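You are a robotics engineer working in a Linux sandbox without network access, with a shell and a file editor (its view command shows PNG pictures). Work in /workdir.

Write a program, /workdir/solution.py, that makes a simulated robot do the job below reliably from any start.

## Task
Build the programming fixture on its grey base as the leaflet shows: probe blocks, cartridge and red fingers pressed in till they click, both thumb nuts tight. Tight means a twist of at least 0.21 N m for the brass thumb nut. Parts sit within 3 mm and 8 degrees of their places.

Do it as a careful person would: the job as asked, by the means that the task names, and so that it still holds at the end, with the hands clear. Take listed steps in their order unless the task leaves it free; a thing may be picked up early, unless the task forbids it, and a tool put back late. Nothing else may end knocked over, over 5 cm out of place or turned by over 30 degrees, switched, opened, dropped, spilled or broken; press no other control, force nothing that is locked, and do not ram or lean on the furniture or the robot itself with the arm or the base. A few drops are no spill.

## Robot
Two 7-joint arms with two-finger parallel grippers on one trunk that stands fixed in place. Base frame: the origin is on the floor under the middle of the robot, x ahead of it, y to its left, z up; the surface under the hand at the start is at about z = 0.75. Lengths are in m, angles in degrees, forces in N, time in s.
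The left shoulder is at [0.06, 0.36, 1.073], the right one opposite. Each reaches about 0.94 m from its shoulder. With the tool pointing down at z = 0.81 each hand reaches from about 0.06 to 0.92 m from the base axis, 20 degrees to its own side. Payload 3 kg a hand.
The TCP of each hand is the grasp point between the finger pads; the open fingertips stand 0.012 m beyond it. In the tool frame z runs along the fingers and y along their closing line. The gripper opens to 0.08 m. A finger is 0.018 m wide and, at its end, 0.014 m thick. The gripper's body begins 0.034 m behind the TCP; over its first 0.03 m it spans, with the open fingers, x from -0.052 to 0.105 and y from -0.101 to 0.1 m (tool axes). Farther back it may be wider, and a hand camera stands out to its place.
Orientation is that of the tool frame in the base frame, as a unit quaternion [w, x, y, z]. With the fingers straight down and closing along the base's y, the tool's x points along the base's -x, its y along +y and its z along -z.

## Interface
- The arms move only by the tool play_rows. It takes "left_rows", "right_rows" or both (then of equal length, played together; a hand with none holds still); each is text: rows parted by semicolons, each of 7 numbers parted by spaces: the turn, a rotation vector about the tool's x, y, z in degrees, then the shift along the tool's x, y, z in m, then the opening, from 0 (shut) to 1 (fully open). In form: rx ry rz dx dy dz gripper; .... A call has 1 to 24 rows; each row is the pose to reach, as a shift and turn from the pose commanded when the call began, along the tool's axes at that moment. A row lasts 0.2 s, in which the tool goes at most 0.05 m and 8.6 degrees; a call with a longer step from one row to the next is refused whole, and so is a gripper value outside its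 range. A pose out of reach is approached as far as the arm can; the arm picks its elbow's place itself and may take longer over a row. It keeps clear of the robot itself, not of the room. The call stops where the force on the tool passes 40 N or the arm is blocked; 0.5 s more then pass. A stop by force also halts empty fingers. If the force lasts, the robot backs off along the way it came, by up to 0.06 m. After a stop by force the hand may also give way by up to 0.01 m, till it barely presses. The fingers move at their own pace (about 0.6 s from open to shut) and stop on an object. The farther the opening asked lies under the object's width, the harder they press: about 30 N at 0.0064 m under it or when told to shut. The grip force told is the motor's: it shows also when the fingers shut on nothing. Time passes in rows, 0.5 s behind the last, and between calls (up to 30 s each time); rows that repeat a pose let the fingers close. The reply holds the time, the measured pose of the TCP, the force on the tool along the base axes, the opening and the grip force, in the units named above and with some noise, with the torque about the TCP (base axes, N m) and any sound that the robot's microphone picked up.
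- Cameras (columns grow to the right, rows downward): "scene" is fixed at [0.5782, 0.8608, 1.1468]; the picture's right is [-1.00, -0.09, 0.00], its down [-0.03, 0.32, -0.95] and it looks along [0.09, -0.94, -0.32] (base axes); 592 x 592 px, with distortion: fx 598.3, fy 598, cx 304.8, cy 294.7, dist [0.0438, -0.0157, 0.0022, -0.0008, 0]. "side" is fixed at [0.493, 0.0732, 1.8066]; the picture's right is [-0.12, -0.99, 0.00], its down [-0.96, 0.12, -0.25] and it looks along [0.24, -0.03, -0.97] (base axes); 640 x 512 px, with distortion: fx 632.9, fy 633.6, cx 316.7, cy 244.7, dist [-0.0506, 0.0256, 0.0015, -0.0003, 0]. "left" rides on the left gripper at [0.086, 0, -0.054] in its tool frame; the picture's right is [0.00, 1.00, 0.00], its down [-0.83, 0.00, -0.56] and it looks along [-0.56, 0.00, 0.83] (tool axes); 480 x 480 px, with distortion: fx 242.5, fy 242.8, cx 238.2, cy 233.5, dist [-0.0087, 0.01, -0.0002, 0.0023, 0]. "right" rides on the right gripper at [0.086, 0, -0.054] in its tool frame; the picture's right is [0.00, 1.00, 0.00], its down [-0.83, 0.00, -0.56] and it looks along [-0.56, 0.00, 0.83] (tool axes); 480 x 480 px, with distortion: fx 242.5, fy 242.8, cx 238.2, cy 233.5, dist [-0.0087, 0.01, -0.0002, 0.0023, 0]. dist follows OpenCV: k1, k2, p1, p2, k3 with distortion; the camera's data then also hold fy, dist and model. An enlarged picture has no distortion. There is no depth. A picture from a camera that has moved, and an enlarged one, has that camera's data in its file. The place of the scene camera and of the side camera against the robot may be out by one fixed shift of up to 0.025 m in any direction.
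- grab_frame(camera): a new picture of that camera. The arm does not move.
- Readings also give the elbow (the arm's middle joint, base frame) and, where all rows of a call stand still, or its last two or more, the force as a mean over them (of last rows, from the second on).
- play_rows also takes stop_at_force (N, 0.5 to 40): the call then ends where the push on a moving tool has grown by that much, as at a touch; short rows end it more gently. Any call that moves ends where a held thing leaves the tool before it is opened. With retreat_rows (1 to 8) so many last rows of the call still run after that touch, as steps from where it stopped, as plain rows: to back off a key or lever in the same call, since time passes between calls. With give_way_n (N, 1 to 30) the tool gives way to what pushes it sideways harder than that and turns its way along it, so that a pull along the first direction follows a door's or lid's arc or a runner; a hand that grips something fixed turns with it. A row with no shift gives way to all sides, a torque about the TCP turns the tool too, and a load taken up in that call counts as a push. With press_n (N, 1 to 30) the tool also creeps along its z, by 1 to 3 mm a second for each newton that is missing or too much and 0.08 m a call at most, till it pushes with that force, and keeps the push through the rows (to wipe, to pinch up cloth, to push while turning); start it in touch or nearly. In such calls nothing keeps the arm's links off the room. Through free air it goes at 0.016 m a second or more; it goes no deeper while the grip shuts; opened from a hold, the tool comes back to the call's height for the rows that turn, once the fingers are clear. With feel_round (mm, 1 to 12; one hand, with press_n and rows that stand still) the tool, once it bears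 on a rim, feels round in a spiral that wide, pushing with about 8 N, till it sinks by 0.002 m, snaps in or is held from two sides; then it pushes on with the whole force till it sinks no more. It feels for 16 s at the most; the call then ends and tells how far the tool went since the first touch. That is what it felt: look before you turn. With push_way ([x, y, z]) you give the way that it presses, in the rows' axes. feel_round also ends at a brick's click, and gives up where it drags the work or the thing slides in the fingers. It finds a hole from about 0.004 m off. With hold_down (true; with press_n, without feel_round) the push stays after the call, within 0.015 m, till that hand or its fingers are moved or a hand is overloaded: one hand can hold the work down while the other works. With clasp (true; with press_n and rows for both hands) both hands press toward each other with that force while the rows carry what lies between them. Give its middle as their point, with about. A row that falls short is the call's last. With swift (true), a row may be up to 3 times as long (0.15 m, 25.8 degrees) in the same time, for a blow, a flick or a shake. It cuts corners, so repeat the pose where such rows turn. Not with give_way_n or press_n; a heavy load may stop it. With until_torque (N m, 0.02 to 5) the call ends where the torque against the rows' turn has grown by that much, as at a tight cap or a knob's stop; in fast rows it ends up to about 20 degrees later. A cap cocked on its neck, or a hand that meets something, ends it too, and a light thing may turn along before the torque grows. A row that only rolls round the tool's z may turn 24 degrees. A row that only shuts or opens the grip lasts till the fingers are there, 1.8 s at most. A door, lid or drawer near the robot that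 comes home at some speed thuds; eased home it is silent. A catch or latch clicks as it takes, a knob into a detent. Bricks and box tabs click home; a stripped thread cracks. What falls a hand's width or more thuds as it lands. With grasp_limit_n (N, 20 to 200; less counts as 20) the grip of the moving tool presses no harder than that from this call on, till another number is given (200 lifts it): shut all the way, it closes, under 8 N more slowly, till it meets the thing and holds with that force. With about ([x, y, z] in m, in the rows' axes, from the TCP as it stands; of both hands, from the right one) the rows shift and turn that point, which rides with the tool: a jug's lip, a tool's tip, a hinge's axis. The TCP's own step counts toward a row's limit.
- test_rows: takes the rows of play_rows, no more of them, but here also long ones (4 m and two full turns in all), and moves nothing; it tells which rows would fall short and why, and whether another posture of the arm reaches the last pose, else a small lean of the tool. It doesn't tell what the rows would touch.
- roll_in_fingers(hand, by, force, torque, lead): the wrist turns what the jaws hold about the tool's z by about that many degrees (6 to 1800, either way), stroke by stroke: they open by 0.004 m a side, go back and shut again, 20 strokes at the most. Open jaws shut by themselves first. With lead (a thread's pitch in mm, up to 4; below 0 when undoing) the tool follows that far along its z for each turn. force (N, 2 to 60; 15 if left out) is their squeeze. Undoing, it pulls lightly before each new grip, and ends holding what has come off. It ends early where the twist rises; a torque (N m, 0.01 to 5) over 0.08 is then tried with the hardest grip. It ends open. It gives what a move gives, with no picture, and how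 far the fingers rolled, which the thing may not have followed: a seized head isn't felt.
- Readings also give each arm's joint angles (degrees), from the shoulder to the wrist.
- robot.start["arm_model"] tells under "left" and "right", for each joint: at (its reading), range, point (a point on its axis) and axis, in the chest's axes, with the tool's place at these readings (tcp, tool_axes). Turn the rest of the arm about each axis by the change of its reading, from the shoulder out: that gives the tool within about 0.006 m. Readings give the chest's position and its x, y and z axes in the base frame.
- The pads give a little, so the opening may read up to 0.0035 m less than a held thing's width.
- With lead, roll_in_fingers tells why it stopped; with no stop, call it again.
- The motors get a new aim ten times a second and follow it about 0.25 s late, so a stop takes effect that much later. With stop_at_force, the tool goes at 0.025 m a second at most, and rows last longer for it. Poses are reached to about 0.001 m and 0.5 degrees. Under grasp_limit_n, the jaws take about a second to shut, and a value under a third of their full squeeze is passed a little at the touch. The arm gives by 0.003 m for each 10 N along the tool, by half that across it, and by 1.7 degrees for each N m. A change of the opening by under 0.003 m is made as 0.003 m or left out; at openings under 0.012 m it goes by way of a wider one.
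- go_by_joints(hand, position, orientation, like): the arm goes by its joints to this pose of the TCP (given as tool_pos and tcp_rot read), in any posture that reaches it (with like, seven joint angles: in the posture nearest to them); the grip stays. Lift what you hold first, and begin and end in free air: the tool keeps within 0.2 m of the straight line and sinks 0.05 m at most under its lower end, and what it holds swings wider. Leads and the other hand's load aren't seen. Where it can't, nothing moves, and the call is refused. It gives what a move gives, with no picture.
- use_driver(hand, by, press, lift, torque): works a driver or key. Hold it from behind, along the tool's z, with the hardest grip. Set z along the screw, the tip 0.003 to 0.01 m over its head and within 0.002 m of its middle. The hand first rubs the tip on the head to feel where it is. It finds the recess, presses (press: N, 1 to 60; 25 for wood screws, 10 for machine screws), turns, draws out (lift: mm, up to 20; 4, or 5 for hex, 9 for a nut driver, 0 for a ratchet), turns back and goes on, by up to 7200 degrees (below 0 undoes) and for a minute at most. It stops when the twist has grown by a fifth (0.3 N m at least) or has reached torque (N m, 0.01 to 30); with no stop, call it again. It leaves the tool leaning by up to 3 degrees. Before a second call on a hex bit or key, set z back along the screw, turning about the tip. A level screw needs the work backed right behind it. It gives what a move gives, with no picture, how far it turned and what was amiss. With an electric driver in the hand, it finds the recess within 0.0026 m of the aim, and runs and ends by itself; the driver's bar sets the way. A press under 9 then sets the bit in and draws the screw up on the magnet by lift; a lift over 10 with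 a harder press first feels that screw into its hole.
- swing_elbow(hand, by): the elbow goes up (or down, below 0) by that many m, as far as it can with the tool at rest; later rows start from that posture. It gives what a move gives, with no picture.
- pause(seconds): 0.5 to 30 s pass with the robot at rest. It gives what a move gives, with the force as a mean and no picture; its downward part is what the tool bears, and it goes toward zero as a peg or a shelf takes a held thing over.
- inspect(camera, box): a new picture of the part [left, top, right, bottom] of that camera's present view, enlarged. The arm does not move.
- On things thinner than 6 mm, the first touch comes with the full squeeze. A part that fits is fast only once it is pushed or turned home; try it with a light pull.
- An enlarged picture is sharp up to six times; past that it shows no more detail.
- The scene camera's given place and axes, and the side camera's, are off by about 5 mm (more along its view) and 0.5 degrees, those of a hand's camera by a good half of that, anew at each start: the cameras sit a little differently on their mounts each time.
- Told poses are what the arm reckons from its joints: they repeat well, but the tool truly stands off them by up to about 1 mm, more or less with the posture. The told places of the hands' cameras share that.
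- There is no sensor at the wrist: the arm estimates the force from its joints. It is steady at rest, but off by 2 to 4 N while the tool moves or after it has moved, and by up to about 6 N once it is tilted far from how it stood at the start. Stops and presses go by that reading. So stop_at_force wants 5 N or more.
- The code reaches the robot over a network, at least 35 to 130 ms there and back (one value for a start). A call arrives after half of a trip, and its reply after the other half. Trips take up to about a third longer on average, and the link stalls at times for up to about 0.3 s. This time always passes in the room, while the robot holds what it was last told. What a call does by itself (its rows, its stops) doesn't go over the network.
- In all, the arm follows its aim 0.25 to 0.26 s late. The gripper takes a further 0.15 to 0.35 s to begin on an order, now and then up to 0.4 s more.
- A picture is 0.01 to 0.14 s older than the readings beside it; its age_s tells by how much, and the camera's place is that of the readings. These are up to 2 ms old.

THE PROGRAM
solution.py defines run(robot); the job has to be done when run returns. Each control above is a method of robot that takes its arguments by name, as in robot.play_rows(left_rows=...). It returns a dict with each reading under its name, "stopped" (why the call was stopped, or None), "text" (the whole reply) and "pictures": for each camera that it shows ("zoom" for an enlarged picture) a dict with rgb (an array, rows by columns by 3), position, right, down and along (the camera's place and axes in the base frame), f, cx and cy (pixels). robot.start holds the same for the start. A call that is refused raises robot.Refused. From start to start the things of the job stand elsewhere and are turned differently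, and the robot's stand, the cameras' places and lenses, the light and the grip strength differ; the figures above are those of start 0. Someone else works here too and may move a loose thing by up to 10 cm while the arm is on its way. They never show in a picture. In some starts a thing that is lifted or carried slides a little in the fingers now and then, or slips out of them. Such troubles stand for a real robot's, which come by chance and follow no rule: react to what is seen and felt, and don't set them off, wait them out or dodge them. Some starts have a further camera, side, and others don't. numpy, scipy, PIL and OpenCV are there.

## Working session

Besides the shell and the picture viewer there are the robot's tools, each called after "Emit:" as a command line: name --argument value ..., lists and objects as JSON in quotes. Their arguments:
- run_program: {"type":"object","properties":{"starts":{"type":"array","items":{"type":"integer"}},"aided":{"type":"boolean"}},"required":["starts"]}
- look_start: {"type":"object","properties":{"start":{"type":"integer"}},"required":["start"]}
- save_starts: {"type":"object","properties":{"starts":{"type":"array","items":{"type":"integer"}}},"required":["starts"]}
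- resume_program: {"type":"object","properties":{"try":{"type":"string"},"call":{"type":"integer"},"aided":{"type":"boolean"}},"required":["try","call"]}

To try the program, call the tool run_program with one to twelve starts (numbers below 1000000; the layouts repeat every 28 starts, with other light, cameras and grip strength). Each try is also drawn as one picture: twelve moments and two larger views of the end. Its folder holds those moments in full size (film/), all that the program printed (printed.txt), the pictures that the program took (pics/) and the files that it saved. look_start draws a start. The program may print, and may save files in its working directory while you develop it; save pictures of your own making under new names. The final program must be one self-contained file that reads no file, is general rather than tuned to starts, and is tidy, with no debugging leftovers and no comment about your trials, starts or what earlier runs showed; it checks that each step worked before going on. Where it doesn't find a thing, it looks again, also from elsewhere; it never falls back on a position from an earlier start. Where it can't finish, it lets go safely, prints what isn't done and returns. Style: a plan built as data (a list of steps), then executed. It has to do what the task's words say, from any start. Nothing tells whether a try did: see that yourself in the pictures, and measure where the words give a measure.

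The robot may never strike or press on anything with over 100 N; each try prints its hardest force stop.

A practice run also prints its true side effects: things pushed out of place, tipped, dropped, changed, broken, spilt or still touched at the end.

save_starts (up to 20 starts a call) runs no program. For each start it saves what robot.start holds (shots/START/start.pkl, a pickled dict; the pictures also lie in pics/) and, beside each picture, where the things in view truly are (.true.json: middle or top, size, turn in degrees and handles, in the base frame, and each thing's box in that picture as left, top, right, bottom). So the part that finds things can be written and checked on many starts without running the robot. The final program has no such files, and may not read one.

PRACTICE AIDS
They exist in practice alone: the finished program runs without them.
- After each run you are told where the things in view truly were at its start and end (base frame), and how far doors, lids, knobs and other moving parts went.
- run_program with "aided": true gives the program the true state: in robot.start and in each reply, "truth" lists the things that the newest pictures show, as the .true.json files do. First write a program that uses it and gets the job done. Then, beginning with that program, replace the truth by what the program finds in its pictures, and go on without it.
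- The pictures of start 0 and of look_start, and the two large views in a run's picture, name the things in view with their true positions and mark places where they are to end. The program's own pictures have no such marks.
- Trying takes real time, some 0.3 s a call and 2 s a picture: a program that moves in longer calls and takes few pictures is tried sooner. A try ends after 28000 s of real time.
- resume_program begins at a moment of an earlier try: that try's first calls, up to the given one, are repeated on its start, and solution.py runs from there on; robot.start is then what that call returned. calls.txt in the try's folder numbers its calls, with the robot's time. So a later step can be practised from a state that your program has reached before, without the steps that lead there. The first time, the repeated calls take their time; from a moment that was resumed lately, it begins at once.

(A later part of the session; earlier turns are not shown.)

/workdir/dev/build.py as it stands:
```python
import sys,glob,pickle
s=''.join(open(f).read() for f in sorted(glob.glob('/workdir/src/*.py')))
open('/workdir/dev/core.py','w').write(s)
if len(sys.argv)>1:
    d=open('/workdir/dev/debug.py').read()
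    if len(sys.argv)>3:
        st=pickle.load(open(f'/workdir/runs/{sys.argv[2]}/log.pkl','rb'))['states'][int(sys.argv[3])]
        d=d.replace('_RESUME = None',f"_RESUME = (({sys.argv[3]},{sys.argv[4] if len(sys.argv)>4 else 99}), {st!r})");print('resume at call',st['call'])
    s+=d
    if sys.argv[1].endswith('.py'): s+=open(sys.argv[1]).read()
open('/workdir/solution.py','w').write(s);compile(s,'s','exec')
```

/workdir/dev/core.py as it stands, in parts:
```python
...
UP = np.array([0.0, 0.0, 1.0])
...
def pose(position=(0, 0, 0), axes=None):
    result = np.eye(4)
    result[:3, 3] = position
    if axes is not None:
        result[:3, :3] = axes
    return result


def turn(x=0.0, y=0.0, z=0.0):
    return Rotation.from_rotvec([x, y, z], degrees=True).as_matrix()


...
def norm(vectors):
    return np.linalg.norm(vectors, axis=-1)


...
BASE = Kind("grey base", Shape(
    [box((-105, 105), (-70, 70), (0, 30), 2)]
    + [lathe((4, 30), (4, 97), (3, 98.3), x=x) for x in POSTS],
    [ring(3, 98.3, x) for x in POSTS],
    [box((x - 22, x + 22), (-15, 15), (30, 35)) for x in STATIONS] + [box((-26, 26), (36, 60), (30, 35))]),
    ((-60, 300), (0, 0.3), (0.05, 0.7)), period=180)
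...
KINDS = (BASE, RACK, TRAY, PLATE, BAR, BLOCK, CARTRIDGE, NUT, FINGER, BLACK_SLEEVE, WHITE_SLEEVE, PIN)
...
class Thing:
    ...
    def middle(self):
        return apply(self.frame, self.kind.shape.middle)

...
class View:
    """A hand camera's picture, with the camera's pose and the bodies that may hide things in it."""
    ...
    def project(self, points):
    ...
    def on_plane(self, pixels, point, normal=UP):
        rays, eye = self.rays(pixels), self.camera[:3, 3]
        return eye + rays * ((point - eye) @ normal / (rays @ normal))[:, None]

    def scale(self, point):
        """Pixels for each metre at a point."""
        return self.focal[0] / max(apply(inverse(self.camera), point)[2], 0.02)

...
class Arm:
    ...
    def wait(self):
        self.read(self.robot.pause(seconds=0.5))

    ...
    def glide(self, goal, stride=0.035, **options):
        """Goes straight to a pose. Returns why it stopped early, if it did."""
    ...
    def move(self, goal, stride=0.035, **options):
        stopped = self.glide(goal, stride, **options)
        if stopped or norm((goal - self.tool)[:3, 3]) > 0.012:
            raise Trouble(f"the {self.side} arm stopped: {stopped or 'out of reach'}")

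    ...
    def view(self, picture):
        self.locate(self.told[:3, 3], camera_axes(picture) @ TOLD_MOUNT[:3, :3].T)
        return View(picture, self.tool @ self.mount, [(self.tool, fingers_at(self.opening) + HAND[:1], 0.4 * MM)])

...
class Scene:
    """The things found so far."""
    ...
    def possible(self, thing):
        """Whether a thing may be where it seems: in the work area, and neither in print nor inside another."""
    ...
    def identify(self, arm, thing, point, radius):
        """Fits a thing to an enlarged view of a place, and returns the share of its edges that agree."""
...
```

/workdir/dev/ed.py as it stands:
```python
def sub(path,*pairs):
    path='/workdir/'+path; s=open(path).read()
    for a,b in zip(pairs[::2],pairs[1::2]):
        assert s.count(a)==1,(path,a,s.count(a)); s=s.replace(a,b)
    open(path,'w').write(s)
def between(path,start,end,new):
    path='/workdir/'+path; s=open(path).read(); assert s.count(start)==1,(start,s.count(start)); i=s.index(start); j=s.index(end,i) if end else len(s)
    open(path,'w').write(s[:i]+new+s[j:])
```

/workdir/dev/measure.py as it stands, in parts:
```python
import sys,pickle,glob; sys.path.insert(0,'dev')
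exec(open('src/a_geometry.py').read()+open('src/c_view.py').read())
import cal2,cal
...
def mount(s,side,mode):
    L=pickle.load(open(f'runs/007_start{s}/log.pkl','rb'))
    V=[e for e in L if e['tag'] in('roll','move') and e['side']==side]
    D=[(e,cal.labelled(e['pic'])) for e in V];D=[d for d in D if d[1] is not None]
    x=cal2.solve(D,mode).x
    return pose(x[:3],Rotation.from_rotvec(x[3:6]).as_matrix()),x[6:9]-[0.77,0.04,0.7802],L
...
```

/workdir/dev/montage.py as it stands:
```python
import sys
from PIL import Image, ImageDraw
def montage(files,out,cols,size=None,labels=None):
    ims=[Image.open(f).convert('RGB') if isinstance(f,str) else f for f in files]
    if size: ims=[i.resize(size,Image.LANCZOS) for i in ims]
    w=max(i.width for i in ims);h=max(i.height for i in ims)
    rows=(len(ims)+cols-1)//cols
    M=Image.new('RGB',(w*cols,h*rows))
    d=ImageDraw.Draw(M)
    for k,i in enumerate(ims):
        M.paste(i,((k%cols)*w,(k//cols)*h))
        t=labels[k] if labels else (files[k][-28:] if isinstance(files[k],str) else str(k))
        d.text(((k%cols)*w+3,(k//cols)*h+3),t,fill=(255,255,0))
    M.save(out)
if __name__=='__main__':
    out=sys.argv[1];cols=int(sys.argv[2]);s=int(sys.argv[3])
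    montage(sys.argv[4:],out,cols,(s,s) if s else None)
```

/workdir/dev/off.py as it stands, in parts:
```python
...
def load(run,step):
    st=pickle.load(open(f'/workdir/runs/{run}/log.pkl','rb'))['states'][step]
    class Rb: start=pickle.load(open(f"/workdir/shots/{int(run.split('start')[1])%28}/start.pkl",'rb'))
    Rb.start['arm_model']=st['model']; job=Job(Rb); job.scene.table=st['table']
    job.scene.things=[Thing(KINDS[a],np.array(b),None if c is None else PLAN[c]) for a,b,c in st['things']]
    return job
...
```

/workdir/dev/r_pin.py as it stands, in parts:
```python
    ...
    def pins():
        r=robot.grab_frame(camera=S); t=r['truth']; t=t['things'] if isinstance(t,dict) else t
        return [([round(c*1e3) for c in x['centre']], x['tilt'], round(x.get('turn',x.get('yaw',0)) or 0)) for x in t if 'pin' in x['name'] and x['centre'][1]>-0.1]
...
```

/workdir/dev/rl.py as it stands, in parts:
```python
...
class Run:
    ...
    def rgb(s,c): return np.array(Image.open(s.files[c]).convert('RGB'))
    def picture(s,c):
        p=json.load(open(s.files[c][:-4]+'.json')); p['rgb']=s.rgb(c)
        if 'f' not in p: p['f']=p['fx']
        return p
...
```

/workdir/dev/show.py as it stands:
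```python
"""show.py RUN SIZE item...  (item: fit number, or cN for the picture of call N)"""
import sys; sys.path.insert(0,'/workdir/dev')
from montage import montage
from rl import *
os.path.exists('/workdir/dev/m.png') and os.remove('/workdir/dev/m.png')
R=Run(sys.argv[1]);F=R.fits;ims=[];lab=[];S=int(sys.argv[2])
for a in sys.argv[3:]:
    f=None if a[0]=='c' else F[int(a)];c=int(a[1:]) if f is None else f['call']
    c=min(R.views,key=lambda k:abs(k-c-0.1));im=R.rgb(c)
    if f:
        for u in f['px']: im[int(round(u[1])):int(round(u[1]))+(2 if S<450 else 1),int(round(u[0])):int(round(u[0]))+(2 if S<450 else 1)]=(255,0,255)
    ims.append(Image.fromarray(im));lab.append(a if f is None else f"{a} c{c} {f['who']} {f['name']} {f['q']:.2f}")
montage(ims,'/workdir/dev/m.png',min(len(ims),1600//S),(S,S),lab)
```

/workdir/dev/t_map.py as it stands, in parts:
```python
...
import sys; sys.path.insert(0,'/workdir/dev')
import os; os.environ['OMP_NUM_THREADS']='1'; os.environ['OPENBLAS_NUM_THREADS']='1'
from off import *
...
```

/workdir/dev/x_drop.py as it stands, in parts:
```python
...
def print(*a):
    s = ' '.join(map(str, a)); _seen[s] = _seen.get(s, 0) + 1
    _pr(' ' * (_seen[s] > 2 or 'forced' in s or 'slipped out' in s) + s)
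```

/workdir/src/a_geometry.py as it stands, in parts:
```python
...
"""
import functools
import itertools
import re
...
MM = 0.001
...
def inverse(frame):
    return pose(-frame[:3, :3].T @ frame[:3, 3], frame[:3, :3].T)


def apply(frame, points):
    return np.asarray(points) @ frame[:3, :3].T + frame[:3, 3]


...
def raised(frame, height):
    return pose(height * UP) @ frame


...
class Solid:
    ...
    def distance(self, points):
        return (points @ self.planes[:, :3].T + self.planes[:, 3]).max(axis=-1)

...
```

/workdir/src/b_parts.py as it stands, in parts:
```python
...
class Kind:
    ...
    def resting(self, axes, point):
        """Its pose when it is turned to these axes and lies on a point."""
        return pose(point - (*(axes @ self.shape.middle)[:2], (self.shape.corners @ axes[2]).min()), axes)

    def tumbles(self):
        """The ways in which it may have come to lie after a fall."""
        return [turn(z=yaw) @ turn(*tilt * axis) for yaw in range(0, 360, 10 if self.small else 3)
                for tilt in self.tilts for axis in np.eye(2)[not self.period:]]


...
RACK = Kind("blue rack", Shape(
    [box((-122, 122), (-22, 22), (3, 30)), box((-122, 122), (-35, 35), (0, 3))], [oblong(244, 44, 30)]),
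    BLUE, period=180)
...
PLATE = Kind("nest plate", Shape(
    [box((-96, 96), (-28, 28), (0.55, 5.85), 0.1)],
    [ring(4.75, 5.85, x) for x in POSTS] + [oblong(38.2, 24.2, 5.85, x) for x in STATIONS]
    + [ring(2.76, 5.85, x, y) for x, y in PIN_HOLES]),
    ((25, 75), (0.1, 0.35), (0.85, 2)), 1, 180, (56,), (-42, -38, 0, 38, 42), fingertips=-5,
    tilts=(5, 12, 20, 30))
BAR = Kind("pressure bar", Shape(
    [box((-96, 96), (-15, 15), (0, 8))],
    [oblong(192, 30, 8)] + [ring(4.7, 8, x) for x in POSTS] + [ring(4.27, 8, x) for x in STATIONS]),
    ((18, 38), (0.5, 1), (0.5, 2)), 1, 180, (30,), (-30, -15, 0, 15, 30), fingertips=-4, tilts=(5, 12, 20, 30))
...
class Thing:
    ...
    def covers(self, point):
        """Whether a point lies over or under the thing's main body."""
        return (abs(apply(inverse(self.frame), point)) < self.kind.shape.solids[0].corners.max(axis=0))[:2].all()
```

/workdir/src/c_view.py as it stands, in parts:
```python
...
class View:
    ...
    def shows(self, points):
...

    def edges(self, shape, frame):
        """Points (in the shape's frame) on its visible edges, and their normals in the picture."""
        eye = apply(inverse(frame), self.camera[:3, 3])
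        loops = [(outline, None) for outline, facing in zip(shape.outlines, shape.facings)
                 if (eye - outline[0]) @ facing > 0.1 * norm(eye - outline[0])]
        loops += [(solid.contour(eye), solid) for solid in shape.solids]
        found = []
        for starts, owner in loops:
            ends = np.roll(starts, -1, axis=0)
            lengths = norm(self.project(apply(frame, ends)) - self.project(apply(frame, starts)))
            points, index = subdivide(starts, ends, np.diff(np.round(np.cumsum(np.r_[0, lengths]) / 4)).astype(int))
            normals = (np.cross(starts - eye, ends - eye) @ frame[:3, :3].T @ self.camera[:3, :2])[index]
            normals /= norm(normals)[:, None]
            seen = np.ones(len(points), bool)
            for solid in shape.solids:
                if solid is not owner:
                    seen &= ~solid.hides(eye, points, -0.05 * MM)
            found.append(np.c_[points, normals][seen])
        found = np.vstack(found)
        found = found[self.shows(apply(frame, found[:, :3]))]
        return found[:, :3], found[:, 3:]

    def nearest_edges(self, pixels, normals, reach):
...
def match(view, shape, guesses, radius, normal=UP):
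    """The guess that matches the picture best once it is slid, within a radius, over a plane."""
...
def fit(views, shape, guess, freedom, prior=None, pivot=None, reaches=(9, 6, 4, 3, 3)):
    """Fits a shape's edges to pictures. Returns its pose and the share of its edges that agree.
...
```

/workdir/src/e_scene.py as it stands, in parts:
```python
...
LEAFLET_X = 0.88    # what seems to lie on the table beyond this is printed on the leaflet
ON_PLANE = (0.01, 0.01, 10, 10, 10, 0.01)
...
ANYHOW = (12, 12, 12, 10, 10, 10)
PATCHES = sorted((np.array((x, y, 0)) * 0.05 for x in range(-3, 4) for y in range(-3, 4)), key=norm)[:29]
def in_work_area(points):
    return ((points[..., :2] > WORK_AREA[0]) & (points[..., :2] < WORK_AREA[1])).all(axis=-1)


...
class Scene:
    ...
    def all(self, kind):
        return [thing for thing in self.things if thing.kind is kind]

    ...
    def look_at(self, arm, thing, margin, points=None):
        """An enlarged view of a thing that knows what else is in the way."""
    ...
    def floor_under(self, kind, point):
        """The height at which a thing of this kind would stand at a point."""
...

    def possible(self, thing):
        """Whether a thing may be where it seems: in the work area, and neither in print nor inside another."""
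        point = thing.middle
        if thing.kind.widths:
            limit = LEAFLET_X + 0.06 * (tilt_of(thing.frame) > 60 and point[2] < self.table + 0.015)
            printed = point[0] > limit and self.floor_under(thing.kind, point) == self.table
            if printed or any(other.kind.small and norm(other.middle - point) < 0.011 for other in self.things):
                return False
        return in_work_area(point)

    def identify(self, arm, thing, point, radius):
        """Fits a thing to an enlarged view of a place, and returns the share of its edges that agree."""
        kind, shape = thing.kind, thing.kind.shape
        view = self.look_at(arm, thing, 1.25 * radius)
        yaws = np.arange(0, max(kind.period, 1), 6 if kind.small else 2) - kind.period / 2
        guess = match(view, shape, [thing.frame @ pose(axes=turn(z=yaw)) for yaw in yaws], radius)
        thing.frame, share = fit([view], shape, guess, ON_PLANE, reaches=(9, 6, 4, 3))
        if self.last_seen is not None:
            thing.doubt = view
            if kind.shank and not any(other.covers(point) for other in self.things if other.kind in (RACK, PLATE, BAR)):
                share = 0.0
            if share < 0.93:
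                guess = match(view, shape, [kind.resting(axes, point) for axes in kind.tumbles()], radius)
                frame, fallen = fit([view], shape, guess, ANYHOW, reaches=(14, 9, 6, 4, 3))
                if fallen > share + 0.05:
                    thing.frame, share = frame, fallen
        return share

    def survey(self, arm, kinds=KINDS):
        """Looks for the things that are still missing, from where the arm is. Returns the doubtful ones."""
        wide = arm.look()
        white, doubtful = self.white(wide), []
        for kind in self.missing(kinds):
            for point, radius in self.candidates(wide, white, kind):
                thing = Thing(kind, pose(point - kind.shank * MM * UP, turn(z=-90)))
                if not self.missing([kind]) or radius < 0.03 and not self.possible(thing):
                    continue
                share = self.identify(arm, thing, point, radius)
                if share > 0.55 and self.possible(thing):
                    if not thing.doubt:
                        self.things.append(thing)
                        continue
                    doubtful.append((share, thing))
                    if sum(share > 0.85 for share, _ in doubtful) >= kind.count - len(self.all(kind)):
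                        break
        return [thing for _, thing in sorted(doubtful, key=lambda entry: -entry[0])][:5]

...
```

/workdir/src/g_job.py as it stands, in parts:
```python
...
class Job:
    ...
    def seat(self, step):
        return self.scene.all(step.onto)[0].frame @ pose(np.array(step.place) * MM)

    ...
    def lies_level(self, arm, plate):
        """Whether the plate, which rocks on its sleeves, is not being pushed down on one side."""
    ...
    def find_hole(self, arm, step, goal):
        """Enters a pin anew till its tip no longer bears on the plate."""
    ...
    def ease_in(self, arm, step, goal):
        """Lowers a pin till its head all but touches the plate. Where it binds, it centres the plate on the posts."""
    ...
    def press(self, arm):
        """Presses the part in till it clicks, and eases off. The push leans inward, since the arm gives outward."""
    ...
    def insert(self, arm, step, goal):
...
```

```bash
cd /workdir; python3 - <<'E'
import sys; sys.path.insert(0,'dev')
from ed import *
between('src/g_job.py','    def ease_in(self, arm, step, goal):','    def press(self','''    def ease_in(self, arm, step, goal):
        """Lowers a pin till its head all but touches the plate; straight down, so as not to shake the other pins."""
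        self.find_hole(arm, step, goal)
        plate, hole, tip = self.scene.all(step.onto)[0], self.seat(step)[:3, 3], (arm.tool @ arm.held)[:3, 3]
        sight = tip - apply(arm.tool, arm.mount[:3, 3])
        tip += sight * ((hole - tip)[:2] @ sight[:2]) / (sight[:2] @ sight[:2])
        print("   along sight", (tip - (arm.tool @ arm.held)[:3, 3]) / MM, "off", (tip - hole) / MM)
        seated = arm.tool[2, 3] - (tip - hole)[2]
        for _ in range(16):
            gap = arm.tool[2, 3] - seated
            if gap < 1.15 * MM or arm.glide(raised(arm.tool, -max(gap - 2 * MM, 0.4 * MM)), 1.2 * MM, stop_at_force=7):
                break
        for _ in range(5):
            arm.wait()
            print("   ends", np.r_[((arm.tool @ arm.held)[:3, 3] - hole)[:2], arm.tool[2, 3] - seated] / MM)
            if self.lies_level(arm, plate):
                return
            arm.move(raised(arm.tool, 0.6 * MM))

''')
E
python3 dev/tl.py 044_start56 380 830 white | cut -c1-300 | head; python3 dev/tl.py 044_start51 340 900 white | cut -c1-300 | head -5;  python3 dev/tl.py 044_start48 665 1000 black | cut -c1-300 | head -8; for r in 56 51; do grep -E "fit#.*verify" runs/044_start$r/log.txt | sed -E 's/  +/ /g; s/ d \[.*\] \[[^]]*\] true/ true/' | awk '{split($7,a,"="); if (a[2]>0.6) print}' | cut -c1-140 | tail -6; done
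```

```text
380:h(855,286,769)t0 383:<DROP white sleeve [820. 154. 877.]> 384:<left arm stopped: forced> <white sleeve slipped out of fingers> 387:*(829,189,758)t90 461:<no hand can bring white sleeve to its place> 
 R598 [815 50 788] left tilt 0 True goal [770 -42 780] 0 cost 50 lean 24 yaw -70 -> -30  603:<white sleeve is no longer where it was> 692:<no hand can bring white sleeve to its place> 824:<no hand can bring white sleeve to its place> <rest cannot be built without white sleeve> 826:<not done: black s
340:h(829,256,769)t0 342:<DROP white sleeve [828. 258. 856.]> 343:<left arm stopped: forced> <white sleeve slipped out of fingers> 346:*(910,198,757)t180 
 R378 [873 350 761] left tilt 0 True goal [769 123 780] 0 cost 0 lean 12 yaw -10 -> -20  395:h(875,350,770)t0 400:h(770,122,867)t0 404:h(771,121,840)t0 419:h(770,123,814)t0 423:*(770,122,787)t0 
=== step 4 white sleeve  <no hand can bring white sleeve to its place> 670:<no hand can bring white sleeve to its place> 859:<no hand can bring white sleeve to its place> 899:<no hand can bring white sleeve to its place> <rest cannot be built without white sleeve> 
666:h(845,310,775)t0 669:<DROP black sleeve [769. -42. 884.]> 670:<black sleeve slipped out of fingers> <left arm stopped: forced> 673:*(792,40,808)t90 797:<no hand can bring black sleeve to its place> 873:<no hand can bring black sleeve to its place> 
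 R929 [792 38 808] right tilt 90 False goal [589 -145 759] 90 cost 54 lean -36 yaw 148 -> -10  948:h(794,40,816)t90 952:<black sleeve slipped out of fingers> <right arm stopped: stopped in row 5 (right ha> 955:*(649,4,758)t90 
 R960 [649 2 758] right tilt 90 False goal [589 -145 759] 90 cost 30 lean -12 yaw -6 -> 20  977:h(649,4,767)t90 982:h(600,-141,772)t90 989:h(600,-140,758)t90 
 R1000 [600 -141 758] right tilt 90 False goal [715 18 780] 0 cost 4 lean 42 yaw 20 -> 20  
[597] fit#390 verify white sleeve 2 q=0.66 [815.85 50.36 787.97] yaw -89.87 tilt 0.8 true-err [ 45.85 -71.64 0.97] tilt 0
[598] fit#391 verify white sleeve 2 q=0.73 [815.72 50.23 788.8 ] yaw -89.85 tilt 2.1 true-err [ 45.72 -71.77 1.8 ] tilt 0
[644] fit#451 verify white sleeve 2 q=0.62 [775.3 78.55 784.26] yaw -88.92 tilt 85.0 true-err [ 5.3 -43.45 -2.74] tilt 0
[692] fit#514 verify white sleeve 2 q=0.67 [839. 52.94 764.24] yaw -0.46 tilt 90.9 true-err [ 69. -69.06 -22.76] tilt 0
[823] fit#698 verify white sleeve 2 q=0.73 [839.51 206.8 742.39] yaw 88.64 tilt 90.5 true-err [ 10.51 17.8 -15.61] tilt 90
[824] fit#699 verify white sleeve 2 q=0.77 [839.63 206.98 742.19] yaw 90.86 tilt 88.4 true-err [ 10.63 17.98 -15.81] tilt 90
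[850] fit#692 verify white sleeve 2 q=0.66 [850.62 304.06 770.95] yaw -89.73 tilt 0.1 true-err [-59.38 106.06 13.95] tilt 180
[858] fit#697 verify white sleeve 2 q=0.68 [766.88 292.39 745.38] yaw -27.97 tilt 64.3 true-err [-143.12 94.39 -11.62] tilt 180
[859] fit#698 verify white sleeve 2 q=0.64 [767.54 293.48 745.94] yaw -28.33 tilt 64.8 true-err [-142.46 95.48 -11.06] tilt 180
[881] fit#725 verify white sleeve 2 q=0.61 [661.94 316.49 764.21] yaw -87.99 tilt 0.7 true-err [-108.06 194.49 -22.79] tilt 0
[898] fit#747 verify white sleeve 2 q=0.88 [661.41 326.76 760.64] yaw 155.02 tilt 63.0 true-err [-108.59 204.76 -26.36] tilt 0
[899] fit#748 verify white sleeve 2 q=0.84 [661.7 327.26 760.63] yaw 154.78 tilt 63.2 true-err [-108.3 205.26 -26.37] tilt 0
```

```bash
cd /workdir; python3 dev/show.py 044_start56 390 c387 699 391 514; cp dev/m.png dev/m1.png; python3 dev/show.py 044_start51 390 c346 c423 748 698; python3 -c "
from PIL import Image
a=Image.open('dev/m1.png');b=Image.open('dev/m.png');c=Image.new('RGB',(1560,780));c.paste(a,(0,0));c.paste(b,(0,390));c.save('dev/m.png')"; f(){ grep -E "fit#" runs/044_start$1/log.txt | awk -v a=$2 -v b=$3 '{c=substr($1,2)+0} c>=a&&c<=b' | sed -E 's/  +/ /g; s/ d \[.*\] \[[^]]*\] true/ true/' | awk '{split($7,a,"="); if (a[2]>0.6) print}' | cut -c1-140; }; f 56 384 462 | tail -8; echo; f 51 343 378 | tail -5; echo; f 48 670 929 | grep verify | tail -8
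```

```text
[407] fit#140 verify white sleeve 2 q=0.62 [775.4 55.53 780.68] yaw 6.84 tilt 89.3 true-err [ 5.4 -66.47 -6.32] tilt 0
[424] fit#151 identify white sleeve 1 q=0.63 [818.15 56.35 787.21] yaw -90.17 tilt 0.0 true-err [ 48.15 -65.65 0.21] tilt 0
[424] fit#152 identify white sleeve 1 q=0.61 [819.29 60.25 792.9 ] yaw 178.22 tilt 74.9 true-err [ 49.29 -61.75 5.9 ] tilt 0
[425] fit#154 identify white sleeve 1 q=0.71 [831.07 192.39 773.56] yaw 172.90 tilt 92.5 true-err [ 2.07 3.39 15.56] tilt 90
[426] fit#156 identify white sleeve 1 q=0.74 [831.27 138.35 761.16] yaw 5.11 tilt 78.5 true-err [ 2.27 -50.65 3.16] tilt 90
[427] fit#158 identify white sleeve 1 q=0.61 [765.64 63.27 789.33] yaw -89.20 tilt 89.2 true-err [ -4.36 -58.73 2.33] tilt 0
[460] fit#205 verify white sleeve 2 q=0.72 [816.96 52.69 782.89] yaw -90.86 tilt 3.5 true-err [ 46.96 -69.31 -4.11] tilt 0
[461] fit#206 verify white sleeve 2 q=0.66 [816.45 52.55 782.68] yaw -91.99 tilt 6.6 true-err [ 46.45 -69.45 -4.32] tilt 0

[366] fit#133 identify white sleeve 1 q=0.92 [908.65 198.95 757.14] yaw -90.51 tilt 0.0 true-err [-1.35 0.95 0.14] tilt 180
[366] fit#134 identify white sleeve 1 q=0.93 [908.2 199.15 757.66] yaw -171.39 tilt 0.1 true-err [-1.8 1.15 0.66] tilt 180
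[370] fit#142 identify white sleeve 1 q=0.72 [914.53 196.31 763.96] yaw 155.68 tilt 87.4 true-err [ 4.53 -1.69 6.96] tilt 180
[377] fit#151 verify white sleeve 2 q=0.65 [767.78 149.96 734.54] yaw -89.93 tilt 63.7 true-err [-142.22 -48.04 -22.46] tilt 180
[378] fit#152 verify white sleeve 2 q=0.64 [767.77 150.04 734.67] yaw -89.71 tilt 63.7 true-err [-142.23 -47.96 -22.33] tilt 180

[751] fit#383 verify black sleeve 2 q=0.61 [770.3 7.86 798.08] yaw -90.66 tilt 88.5 true-err [-21.7 -32.14 -9.92] tilt 90
[752] fit#384 verify black sleeve 2 q=0.61 [770.3 7.79 798.11] yaw -90.52 tilt 88.7 true-err [-21.7 -32.21 -9.89] tilt 90
[796] fit#447 verify black sleeve 2 q=0.70 [831.81 -58.29 764.85] yaw -90.13 tilt 1.3 true-err [ 39.81 -98.29 -43.15] tilt 90
[797] fit#448 verify black sleeve 2 q=0.64 [831.85 -58.3 764.82] yaw -89.94 tilt 1.4 true-err [ 39.85 -98.3 -43.18] tilt 90
[872] fit#553 verify black sleeve 2 q=0.83 [823.35 28.02 799.12] yaw 90.86 tilt 93.3 true-err [ 31.35 -11.98 -8.88] tilt 90
[873] fit#554 verify black sleeve 2 q=0.81 [823.35 27.94 799.04] yaw 90.85 tilt 93.8 true-err [ 31.35 -12.06 -8.96] tilt 90
[928] fit#620 verify black sleeve 2 q=0.99 [792.17 38.87 808.49] yaw 177.72 tilt 90.2 true-err [ 0.17 -1.13 0.49] tilt 90
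[929] fit#621 verify black sleeve 2 q=0.96 [792.13 38.83 808.5 ] yaw 177.64 tilt 90.1 true-err [ 0.13 -1.17 0.5 ] tilt 90
```

View /workdir/dev/m.png

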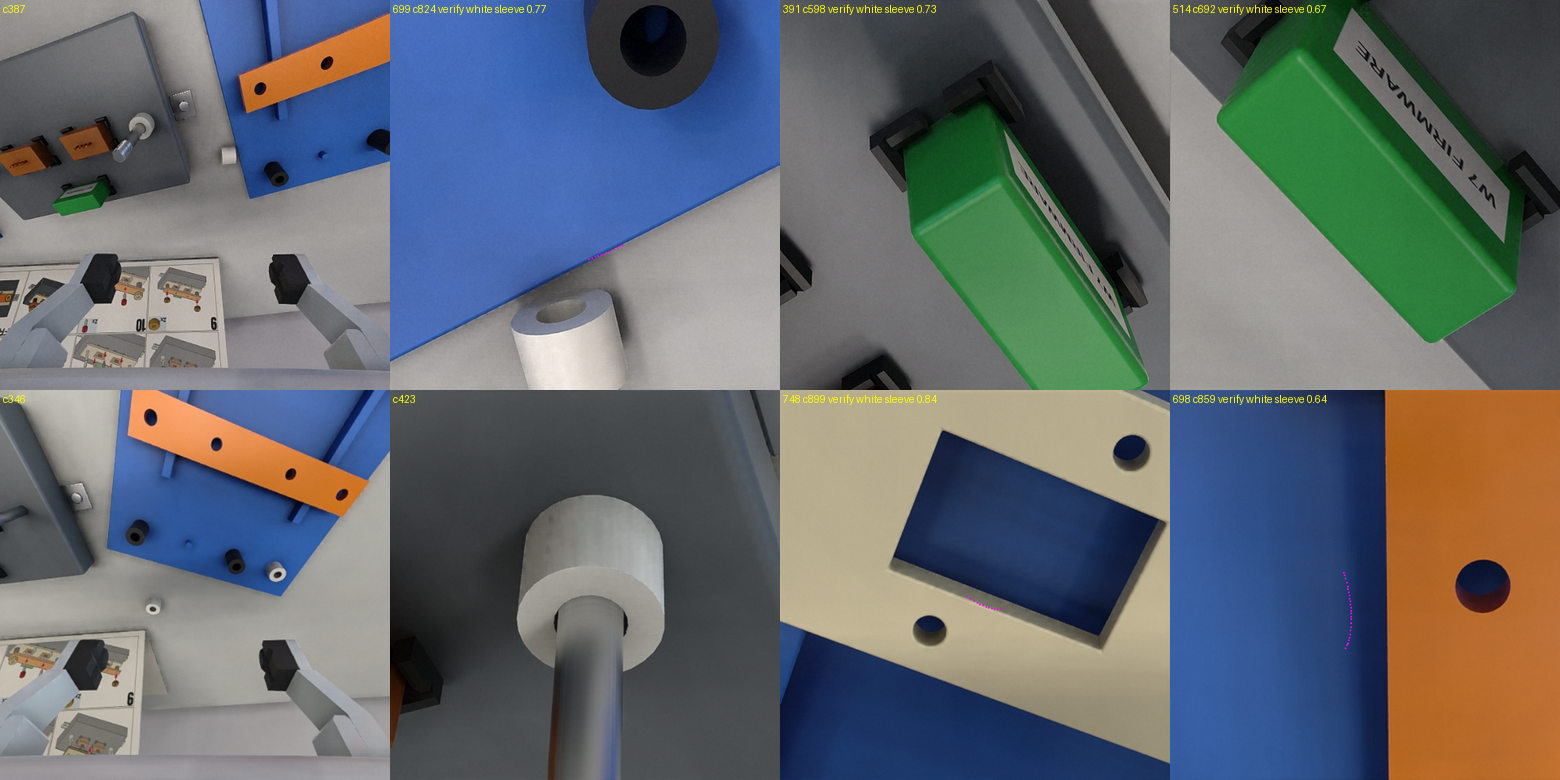

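```bash
cd /workdir
cat > dev/t_find.py <<'E'
"""benchmark of Scene.identify on logged search views. t_find.py make | run"""
import sys,os; sys.path.insert(0,'/workdir/dev')
os.environ['OMP_NUM_THREADS']='1'; os.environ['OPENBLAS_NUM_THREADS']='1'
from rl import *
import core; from core import *
from multiprocessing import Pool
cv2.setNumThreads(1)
K={k.name:k for k in KINDS}
if sys.argv[1]=='make':
    cases=[]; rng=np.random.default_rng(0)
    for r in sorted(glob.glob('/workdir/runs/04[034]_*')):
        R=Run(os.path.basename(r)); calls={}
        for f in R.fits:
            if f['who']=='identify' and f['call']>135 and K[f['name']].small: calls.setdefault(f['call'],[]).append(f)
        pos={};neg=[]
        for c,fs in calls.items():
            if c not in R.files: continue
            f=fs[0]; k=K[f['name']]; p=json.load(open(R.files[c][:-4]+'.json')); p['rgb']=np.zeros((4,4,3)); p.setdefault('f',p.get('fx'))
            v=View(p,R.views[c]['camera']); n=Image.open(R.files[c]).size[0]; fl=f['guess'][2,3]+k.shank*MM
            pt=v.on_plane(np.array([n/2,n/2]),(f['guess'][2,3]+k.shape.middle[2])*UP)[0]; half=n/2/v.scale(pt); pt[2]=fl
            rad=0.032 if half>0.044 else 0.008+k.shape.size.max()/10
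            known=[apply(T,k.shape.middle) for nm,T in R.views[c]['things'] if nm==k.name]
            lost=[t for t in f['truth'] if all(norm(m-t['centre'])>0.008 for m in known)]
            hit=[t for t in lost if abs(v.project(np.array(t['centre']))-n/2).max()<rad*v.scale(pt)*0.95]
            b=max(fs,key=lambda f:f['q']); old=(b['q'],apply(b['T'],k.shape.middle))
            case=(os.path.basename(r),c,k.name,pt,rad,[t['centre'] for t in lost],bool(hit),old)
            if hit: pos.setdefault(tuple(np.round(hit[0]['centre'],2)),[]).append(case)
            else: neg.append(case)
        for v in pos.values(): cases+=v[:5]
        cases+=[neg[i] for i in rng.permutation(len(neg))[:12]]
    pickle.dump(cases,open('/workdir/dev/find.pkl','wb')); print(len(cases),sum(c[6] for c in cases)); sys.exit()
cases=pickle.load(open('/workdir/dev/find.pkl','rb')); _R={}
def one(case):
    r,c,name,pt,rad,lost,hit,old=case
    if r not in _R: _R.clear(); _R[r]=Run(r)
    R=_R[r]; k=K[name]; S=Scene(); S.things=[Thing(K[n],T) for n,T in R.views[c]['things']]; S.table=S.all(BASE)[0].frame[2,3]; S.last_seen=pt
    class A: load=None; look_at=staticmethod(lambda *a: R.view(c))
    t=Thing(k,pose(pt-k.shank*MM*UP,turn(z=-90))); q=S.identify(A,t,pt,rad)
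    return q*S.possible(t),t.middle
def report(res):
    good=np.array([bool(c[5]) and norm(np.array(c[5])-m).min()<0.022 for c,(q,m) in zip(cases,res)]); q=np.array([x[0] for x in res]); hit=np.array([c[6] for c in cases])
    for th in (0.5,0.6,0.7,0.8): print(th,'found',(good&hit&(q>th)).sum(),'of',hit.sum(),'false',(~good&(q>th)).sum(),'of',len(q))
    obj={}
    for c,g,x in zip(cases,good,q):
        if c[6]: 
            p=min(c[5],key=lambda p:norm(p-c[3])); obj.setdefault((c[0][1:3]+'_'+c[0][-2:],c[2][:5],tuple(int(round(v*100)) for v in p)),[]).append(x*g)
    print('objects',len(obj),'missed',[(*k,len(v),round(max(v),2).item()) for k,v in obj.items() if max(v)<0.55])
if sys.argv[1]=='old': report([c[7] for c in cases])
else:
    with Pool(2) as P: res=P.map(one,cases,25)
    pickle.dump(res,open('/workdir/dev/find_res.pkl','wb')); report(res)
E
python3 dev/build.py >/dev/null; time python3 dev/t_find.py make; python3 dev/t_find.py old
```

```text
622 406
0.5 found 272 of 406 false 56 of 622
0.6 found 227 of 406 false 34 of 622
0.7 found 185 of 406 false 19 of 622
0.8 found 144 of 406 false 12 of 622
objects 160 missed [('40_28', 'locat', (80, -9, 76), 1, 0.51), ('43_38', 'locat', (82, 8, 78), 3, 0.35), ('43_38', 'locat', (79, 6, 82), 5, 0.0), ('43_38', 'red f', (78, -10, 77), 4, 0.0), ('43_40', 'locat', (78, 1, 81), 5, 0.44), ('43_40', 'locat', (70, -1, 78), 5, 0.0), ('43_40', 'locat', (77, -1, 81), 2, 0.55), ('43_40', 'locat', (73, 5, 78), 5, 0.0), ('43_40', 'locat', (56, -18, 76), 2, 0.52), ('43_42', 'locat', (80, 18, 76), 2, 0.0), ('43_42', 'locat', (77, 0, 81), 3, 0.44), ('43_43', 'locat', (80, -1, 78), 5, 0.26), ('43_45', 'locat', (79, 6, 81), 5, 0.54), ('43_45', 'locat', (76, 4, 80), 4, 0.53), ('43_45', 'locat', (77, 4, 80), 5, 0.33), ('44_48', 'black',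 (79, 4, 81), 5, 0.0), ('44_50', 'locat', (91, -9, 76), 1, 0.0), ('44_57', 'locat', (80, -1, 78), 5, 0.0), ('44_57', 'locat', (70, 3, 78), 5, 0.0)]
real	0m27.506s
user	0m8.802s
sys	0m0.998s
```

```bash
cd /workdir; python3 - <<'E'
import sys; sys.path.insert(0,'dev')
from ed import *
sub('src/c_view.py','''    def edges(self, shape, frame):
        """Points (in the shape's frame) on its visible edges, and their normals in the picture."""
''','''    def outline(self, shape, frame):
        """Points (in the shape's frame) on the edges that it turns to the camera, and their normals in the picture."""
''','''        found = np.vstack(found)
        found = found[self.shows(apply(frame, found[:, :3]))]
        return found[:, :3], found[:, 3:]
''','''        return np.hsplit(np.vstack(found), [3])

    def edges(self, shape, frame):
        """The part of a shape's outline that shows."""
        points, normals = self.outline(shape, frame)
        shown = self.shows(apply(frame, points))
        return points[shown], normals[shown]

    def exposure(self, shape, frame):
        """How far, from 0 to 1, enough of a shape shows to know it by."""
        points, _ = self.outline(shape, frame)
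        return min(self.shows(apply(frame, points)).sum() / max(0.6 * len(points), 1), 1.0)

    def unblocked(self):
        view = copy.copy(self)
        view.blockers = []
        return view
''')
sub('src/a_geometry.py','import functools\n','import copy\nimport functools\n')
between('src/e_scene.py','    def possible(self, thing):','    def survey(','''    def possible(self, thing):
        """Whether a thing may be where it seems: in the work area, and neither in print nor inside another."""
        point = thing.middle
        if thing.kind.widths:
            printed = not thing.doubt and point[0] > LEAFLET_X and self.floor_under(thing.kind, point) == self.table
            inside = any(solid.distance(apply(inverse(other.frame), point)) < -1.5 * MM for other in self.things
                         if other.kind.small or other.kind is BASE for solid in other.kind.shape.solids)
            if printed or inside or point[2] < self.table:
                return False
        return in_work_area(point)

    def identify(self, arm, thing, point, radius):
        """Fits a thing to an enlarged view of a place, and returns the share of its edges that agree."""
        kind, shape = thing.kind, thing.kind.shape
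        view = self.look_at(arm, thing, 1.25 * radius)
        yaws = np.arange(0, max(kind.period, 1), 6 if kind.small else 2) - kind.period / 2 - 90
        if self.last_seen is None:
            guess = match(view, shape, [pose(thing.frame[:3, 3], turn(z=yaw)) for yaw in yaws], radius)
            thing.frame, share = fit([view], shape, guess, ON_PLANE, reaches=(9, 6, 4, 3))
            return share
        floors = {point[2]} | {self.floor_under(kind, point + offset * radius / 0.06) for offset in PATCHES[:9]}
        thing.doubt, best = view, 0.0
        for floor in {round(floor / 0.01): floor for floor in floors}.values() if kind.small else [point[2]]:
            spot = view.on_plane(view.project(point), floor * UP)[0]
            options = [([kind.resting(axes, spot) for axes in kind.tumbles()], 0.05)]
            if not kind.shank or any(other.covers(spot) for other in self.things if other.kind in (RACK, PLATE, BAR)):
                options.append(([pose(spot - kind.shank * MM * UP, turn(z=yaw)) for yaw in yaws], 0.0))
            for guesses, handicap in options:
                guess = match(view.unblocked(), shape, guesses, radius)
                frame, share = fit([view], shape, guess, ANYHOW if handicap else ON_PLANE, reaches=(14, 9, 6, 4, 3))
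                share = share * view.exposure(shape, frame) - handicap
                if share > best and self.possible(Thing(kind, frame, doubt=view)):
                    thing.frame, best = frame, share
        return best

''')
E
python3 dev/build.py >/dev/null; time python3 dev/t_find.py run
```

```text
0.5 found 276 of 406 false 41 of 622
0.6 found 242 of 406 false 19 of 622
0.7 found 207 of 406 false 10 of 622
0.8 found 162 of 406 false 7 of 622
objects 160 missed [('40_28', 'locat', (80, -9, 76), 1, 0.46), ('40_34', 'locat', (75, 12, 80), 3, 0.55), ('43_40', 'white', (77, 12, 79), 1, 0.0), ('43_40', 'locat', (78, 6, 80), 5, 0.46), ('43_40', 'locat', (78, 1, 81), 5, 0.51), ('43_40', 'locat', (73, 5, 78), 5, 0.0), ('43_40', 'locat', (80, -8, 76), 3, 0.16), ('43_40', 'locat', (56, -18, 76), 2, 0.48), ('43_40', 'locat', (56, -18, 75), 2, 0.0), ('43_42', 'locat', (77, 0, 81), 3, 0.0), ('43_42', 'locat', (77, 10, 80), 1, 0.0), ('43_42', 'locat', (61, -11, 76), 5, 0.47), ('43_42', 'locat', (78, -33, 76), 1, 0.0), ('43_43', 'locat', (78, -9, 76), 5, 0.48), ('43_45', 'white', (77, 12, 79), 1, 0.0), ('43_45', 'locat', (75, -25, 76), 1, 0.0), ('43_45', 'locat', (79, 6, 81), 5, 0.5), ('43_45', 'locat', (68, 11, 76), 3, 0.0), ('44_50', 'locat', (91, -9, 76), 1, 0.53), ('44_50', 'locat', (57, -20, 75), 1, 0.54), ('44_50', 'locat', (96, -4, 76), 5, 0.52), ('44_50', 'red f', (72, 2, 79), 1, 0.47), ('44_50', 'red f', (60, -16, 76), 1, 0.39), ('44_54', 'locat', (66, 10, 76), 2, 0.0), ('44_54', 'locat', (57, -16, 75), 1, 0.52), ('44_57', 'locat', (80, -1, 78), 5, 0.26)]
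real	2m0.756s
user	3m52.323s
sys	0m1.720s
```

```bash
cd /workdir; cat > dev/v_find.py <<'E'
import sys; sys.path.insert(0,'/workdir/dev')
from rl import *
from core import *
from montage import montage
cases=pickle.load(open('dev/find.pkl','rb')); res=pickle.load(open('dev/find_res.pkl','rb'))
rng=np.random.default_rng(int(sys.argv[2])); sel=[];seen=set()
for i in rng.permutation(len(cases)):
    c=cases[i]; q,m=res[i]; good=bool(c[5]) and norm(np.array(c[5])-m).min()<0.022
    bad=(c[6] and not(good and q>0.55)) if sys.argv[1]=='miss' else (not good and q>0.55)
    key=(c[0],tuple(np.round(min(c[5],key=lambda p:norm(p-c[3])) if sys.argv[1]=='miss' and c[5] else m,2)))
    if bad and key not in seen: seen.add(key); sel.append(i)
ims=[];lab=[];RR={}
for i in sorted(sel[:18]):
    c=cases[i]; q,m=res[i]; R=RR.get(c[0]) or Run(c[0]); RR={c[0]:R}; v=R.view(c[1]); im=R.rgb(c[1]).copy()
    cv2.circle(im,tuple(v.project(m).astype(int).tolist()),9,(255,0,255),3)
    for p in c[5]: cv2.circle(im,tuple(v.project(np.array(p)).astype(int).tolist()),70,(0,255,0),2)
    ims.append(Image.fromarray(im)); lab.append(f"{i} {c[0][1:3]}_{c[0][-2:]} {c[2][:5]} {q:.2f} r{c[4]*1e3:.0f}")
montage(ims,'/workdir/dev/m.png',6,(260,260),lab)
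E
python3 dev/v_find.py miss 0
```

```text
(no output)
```

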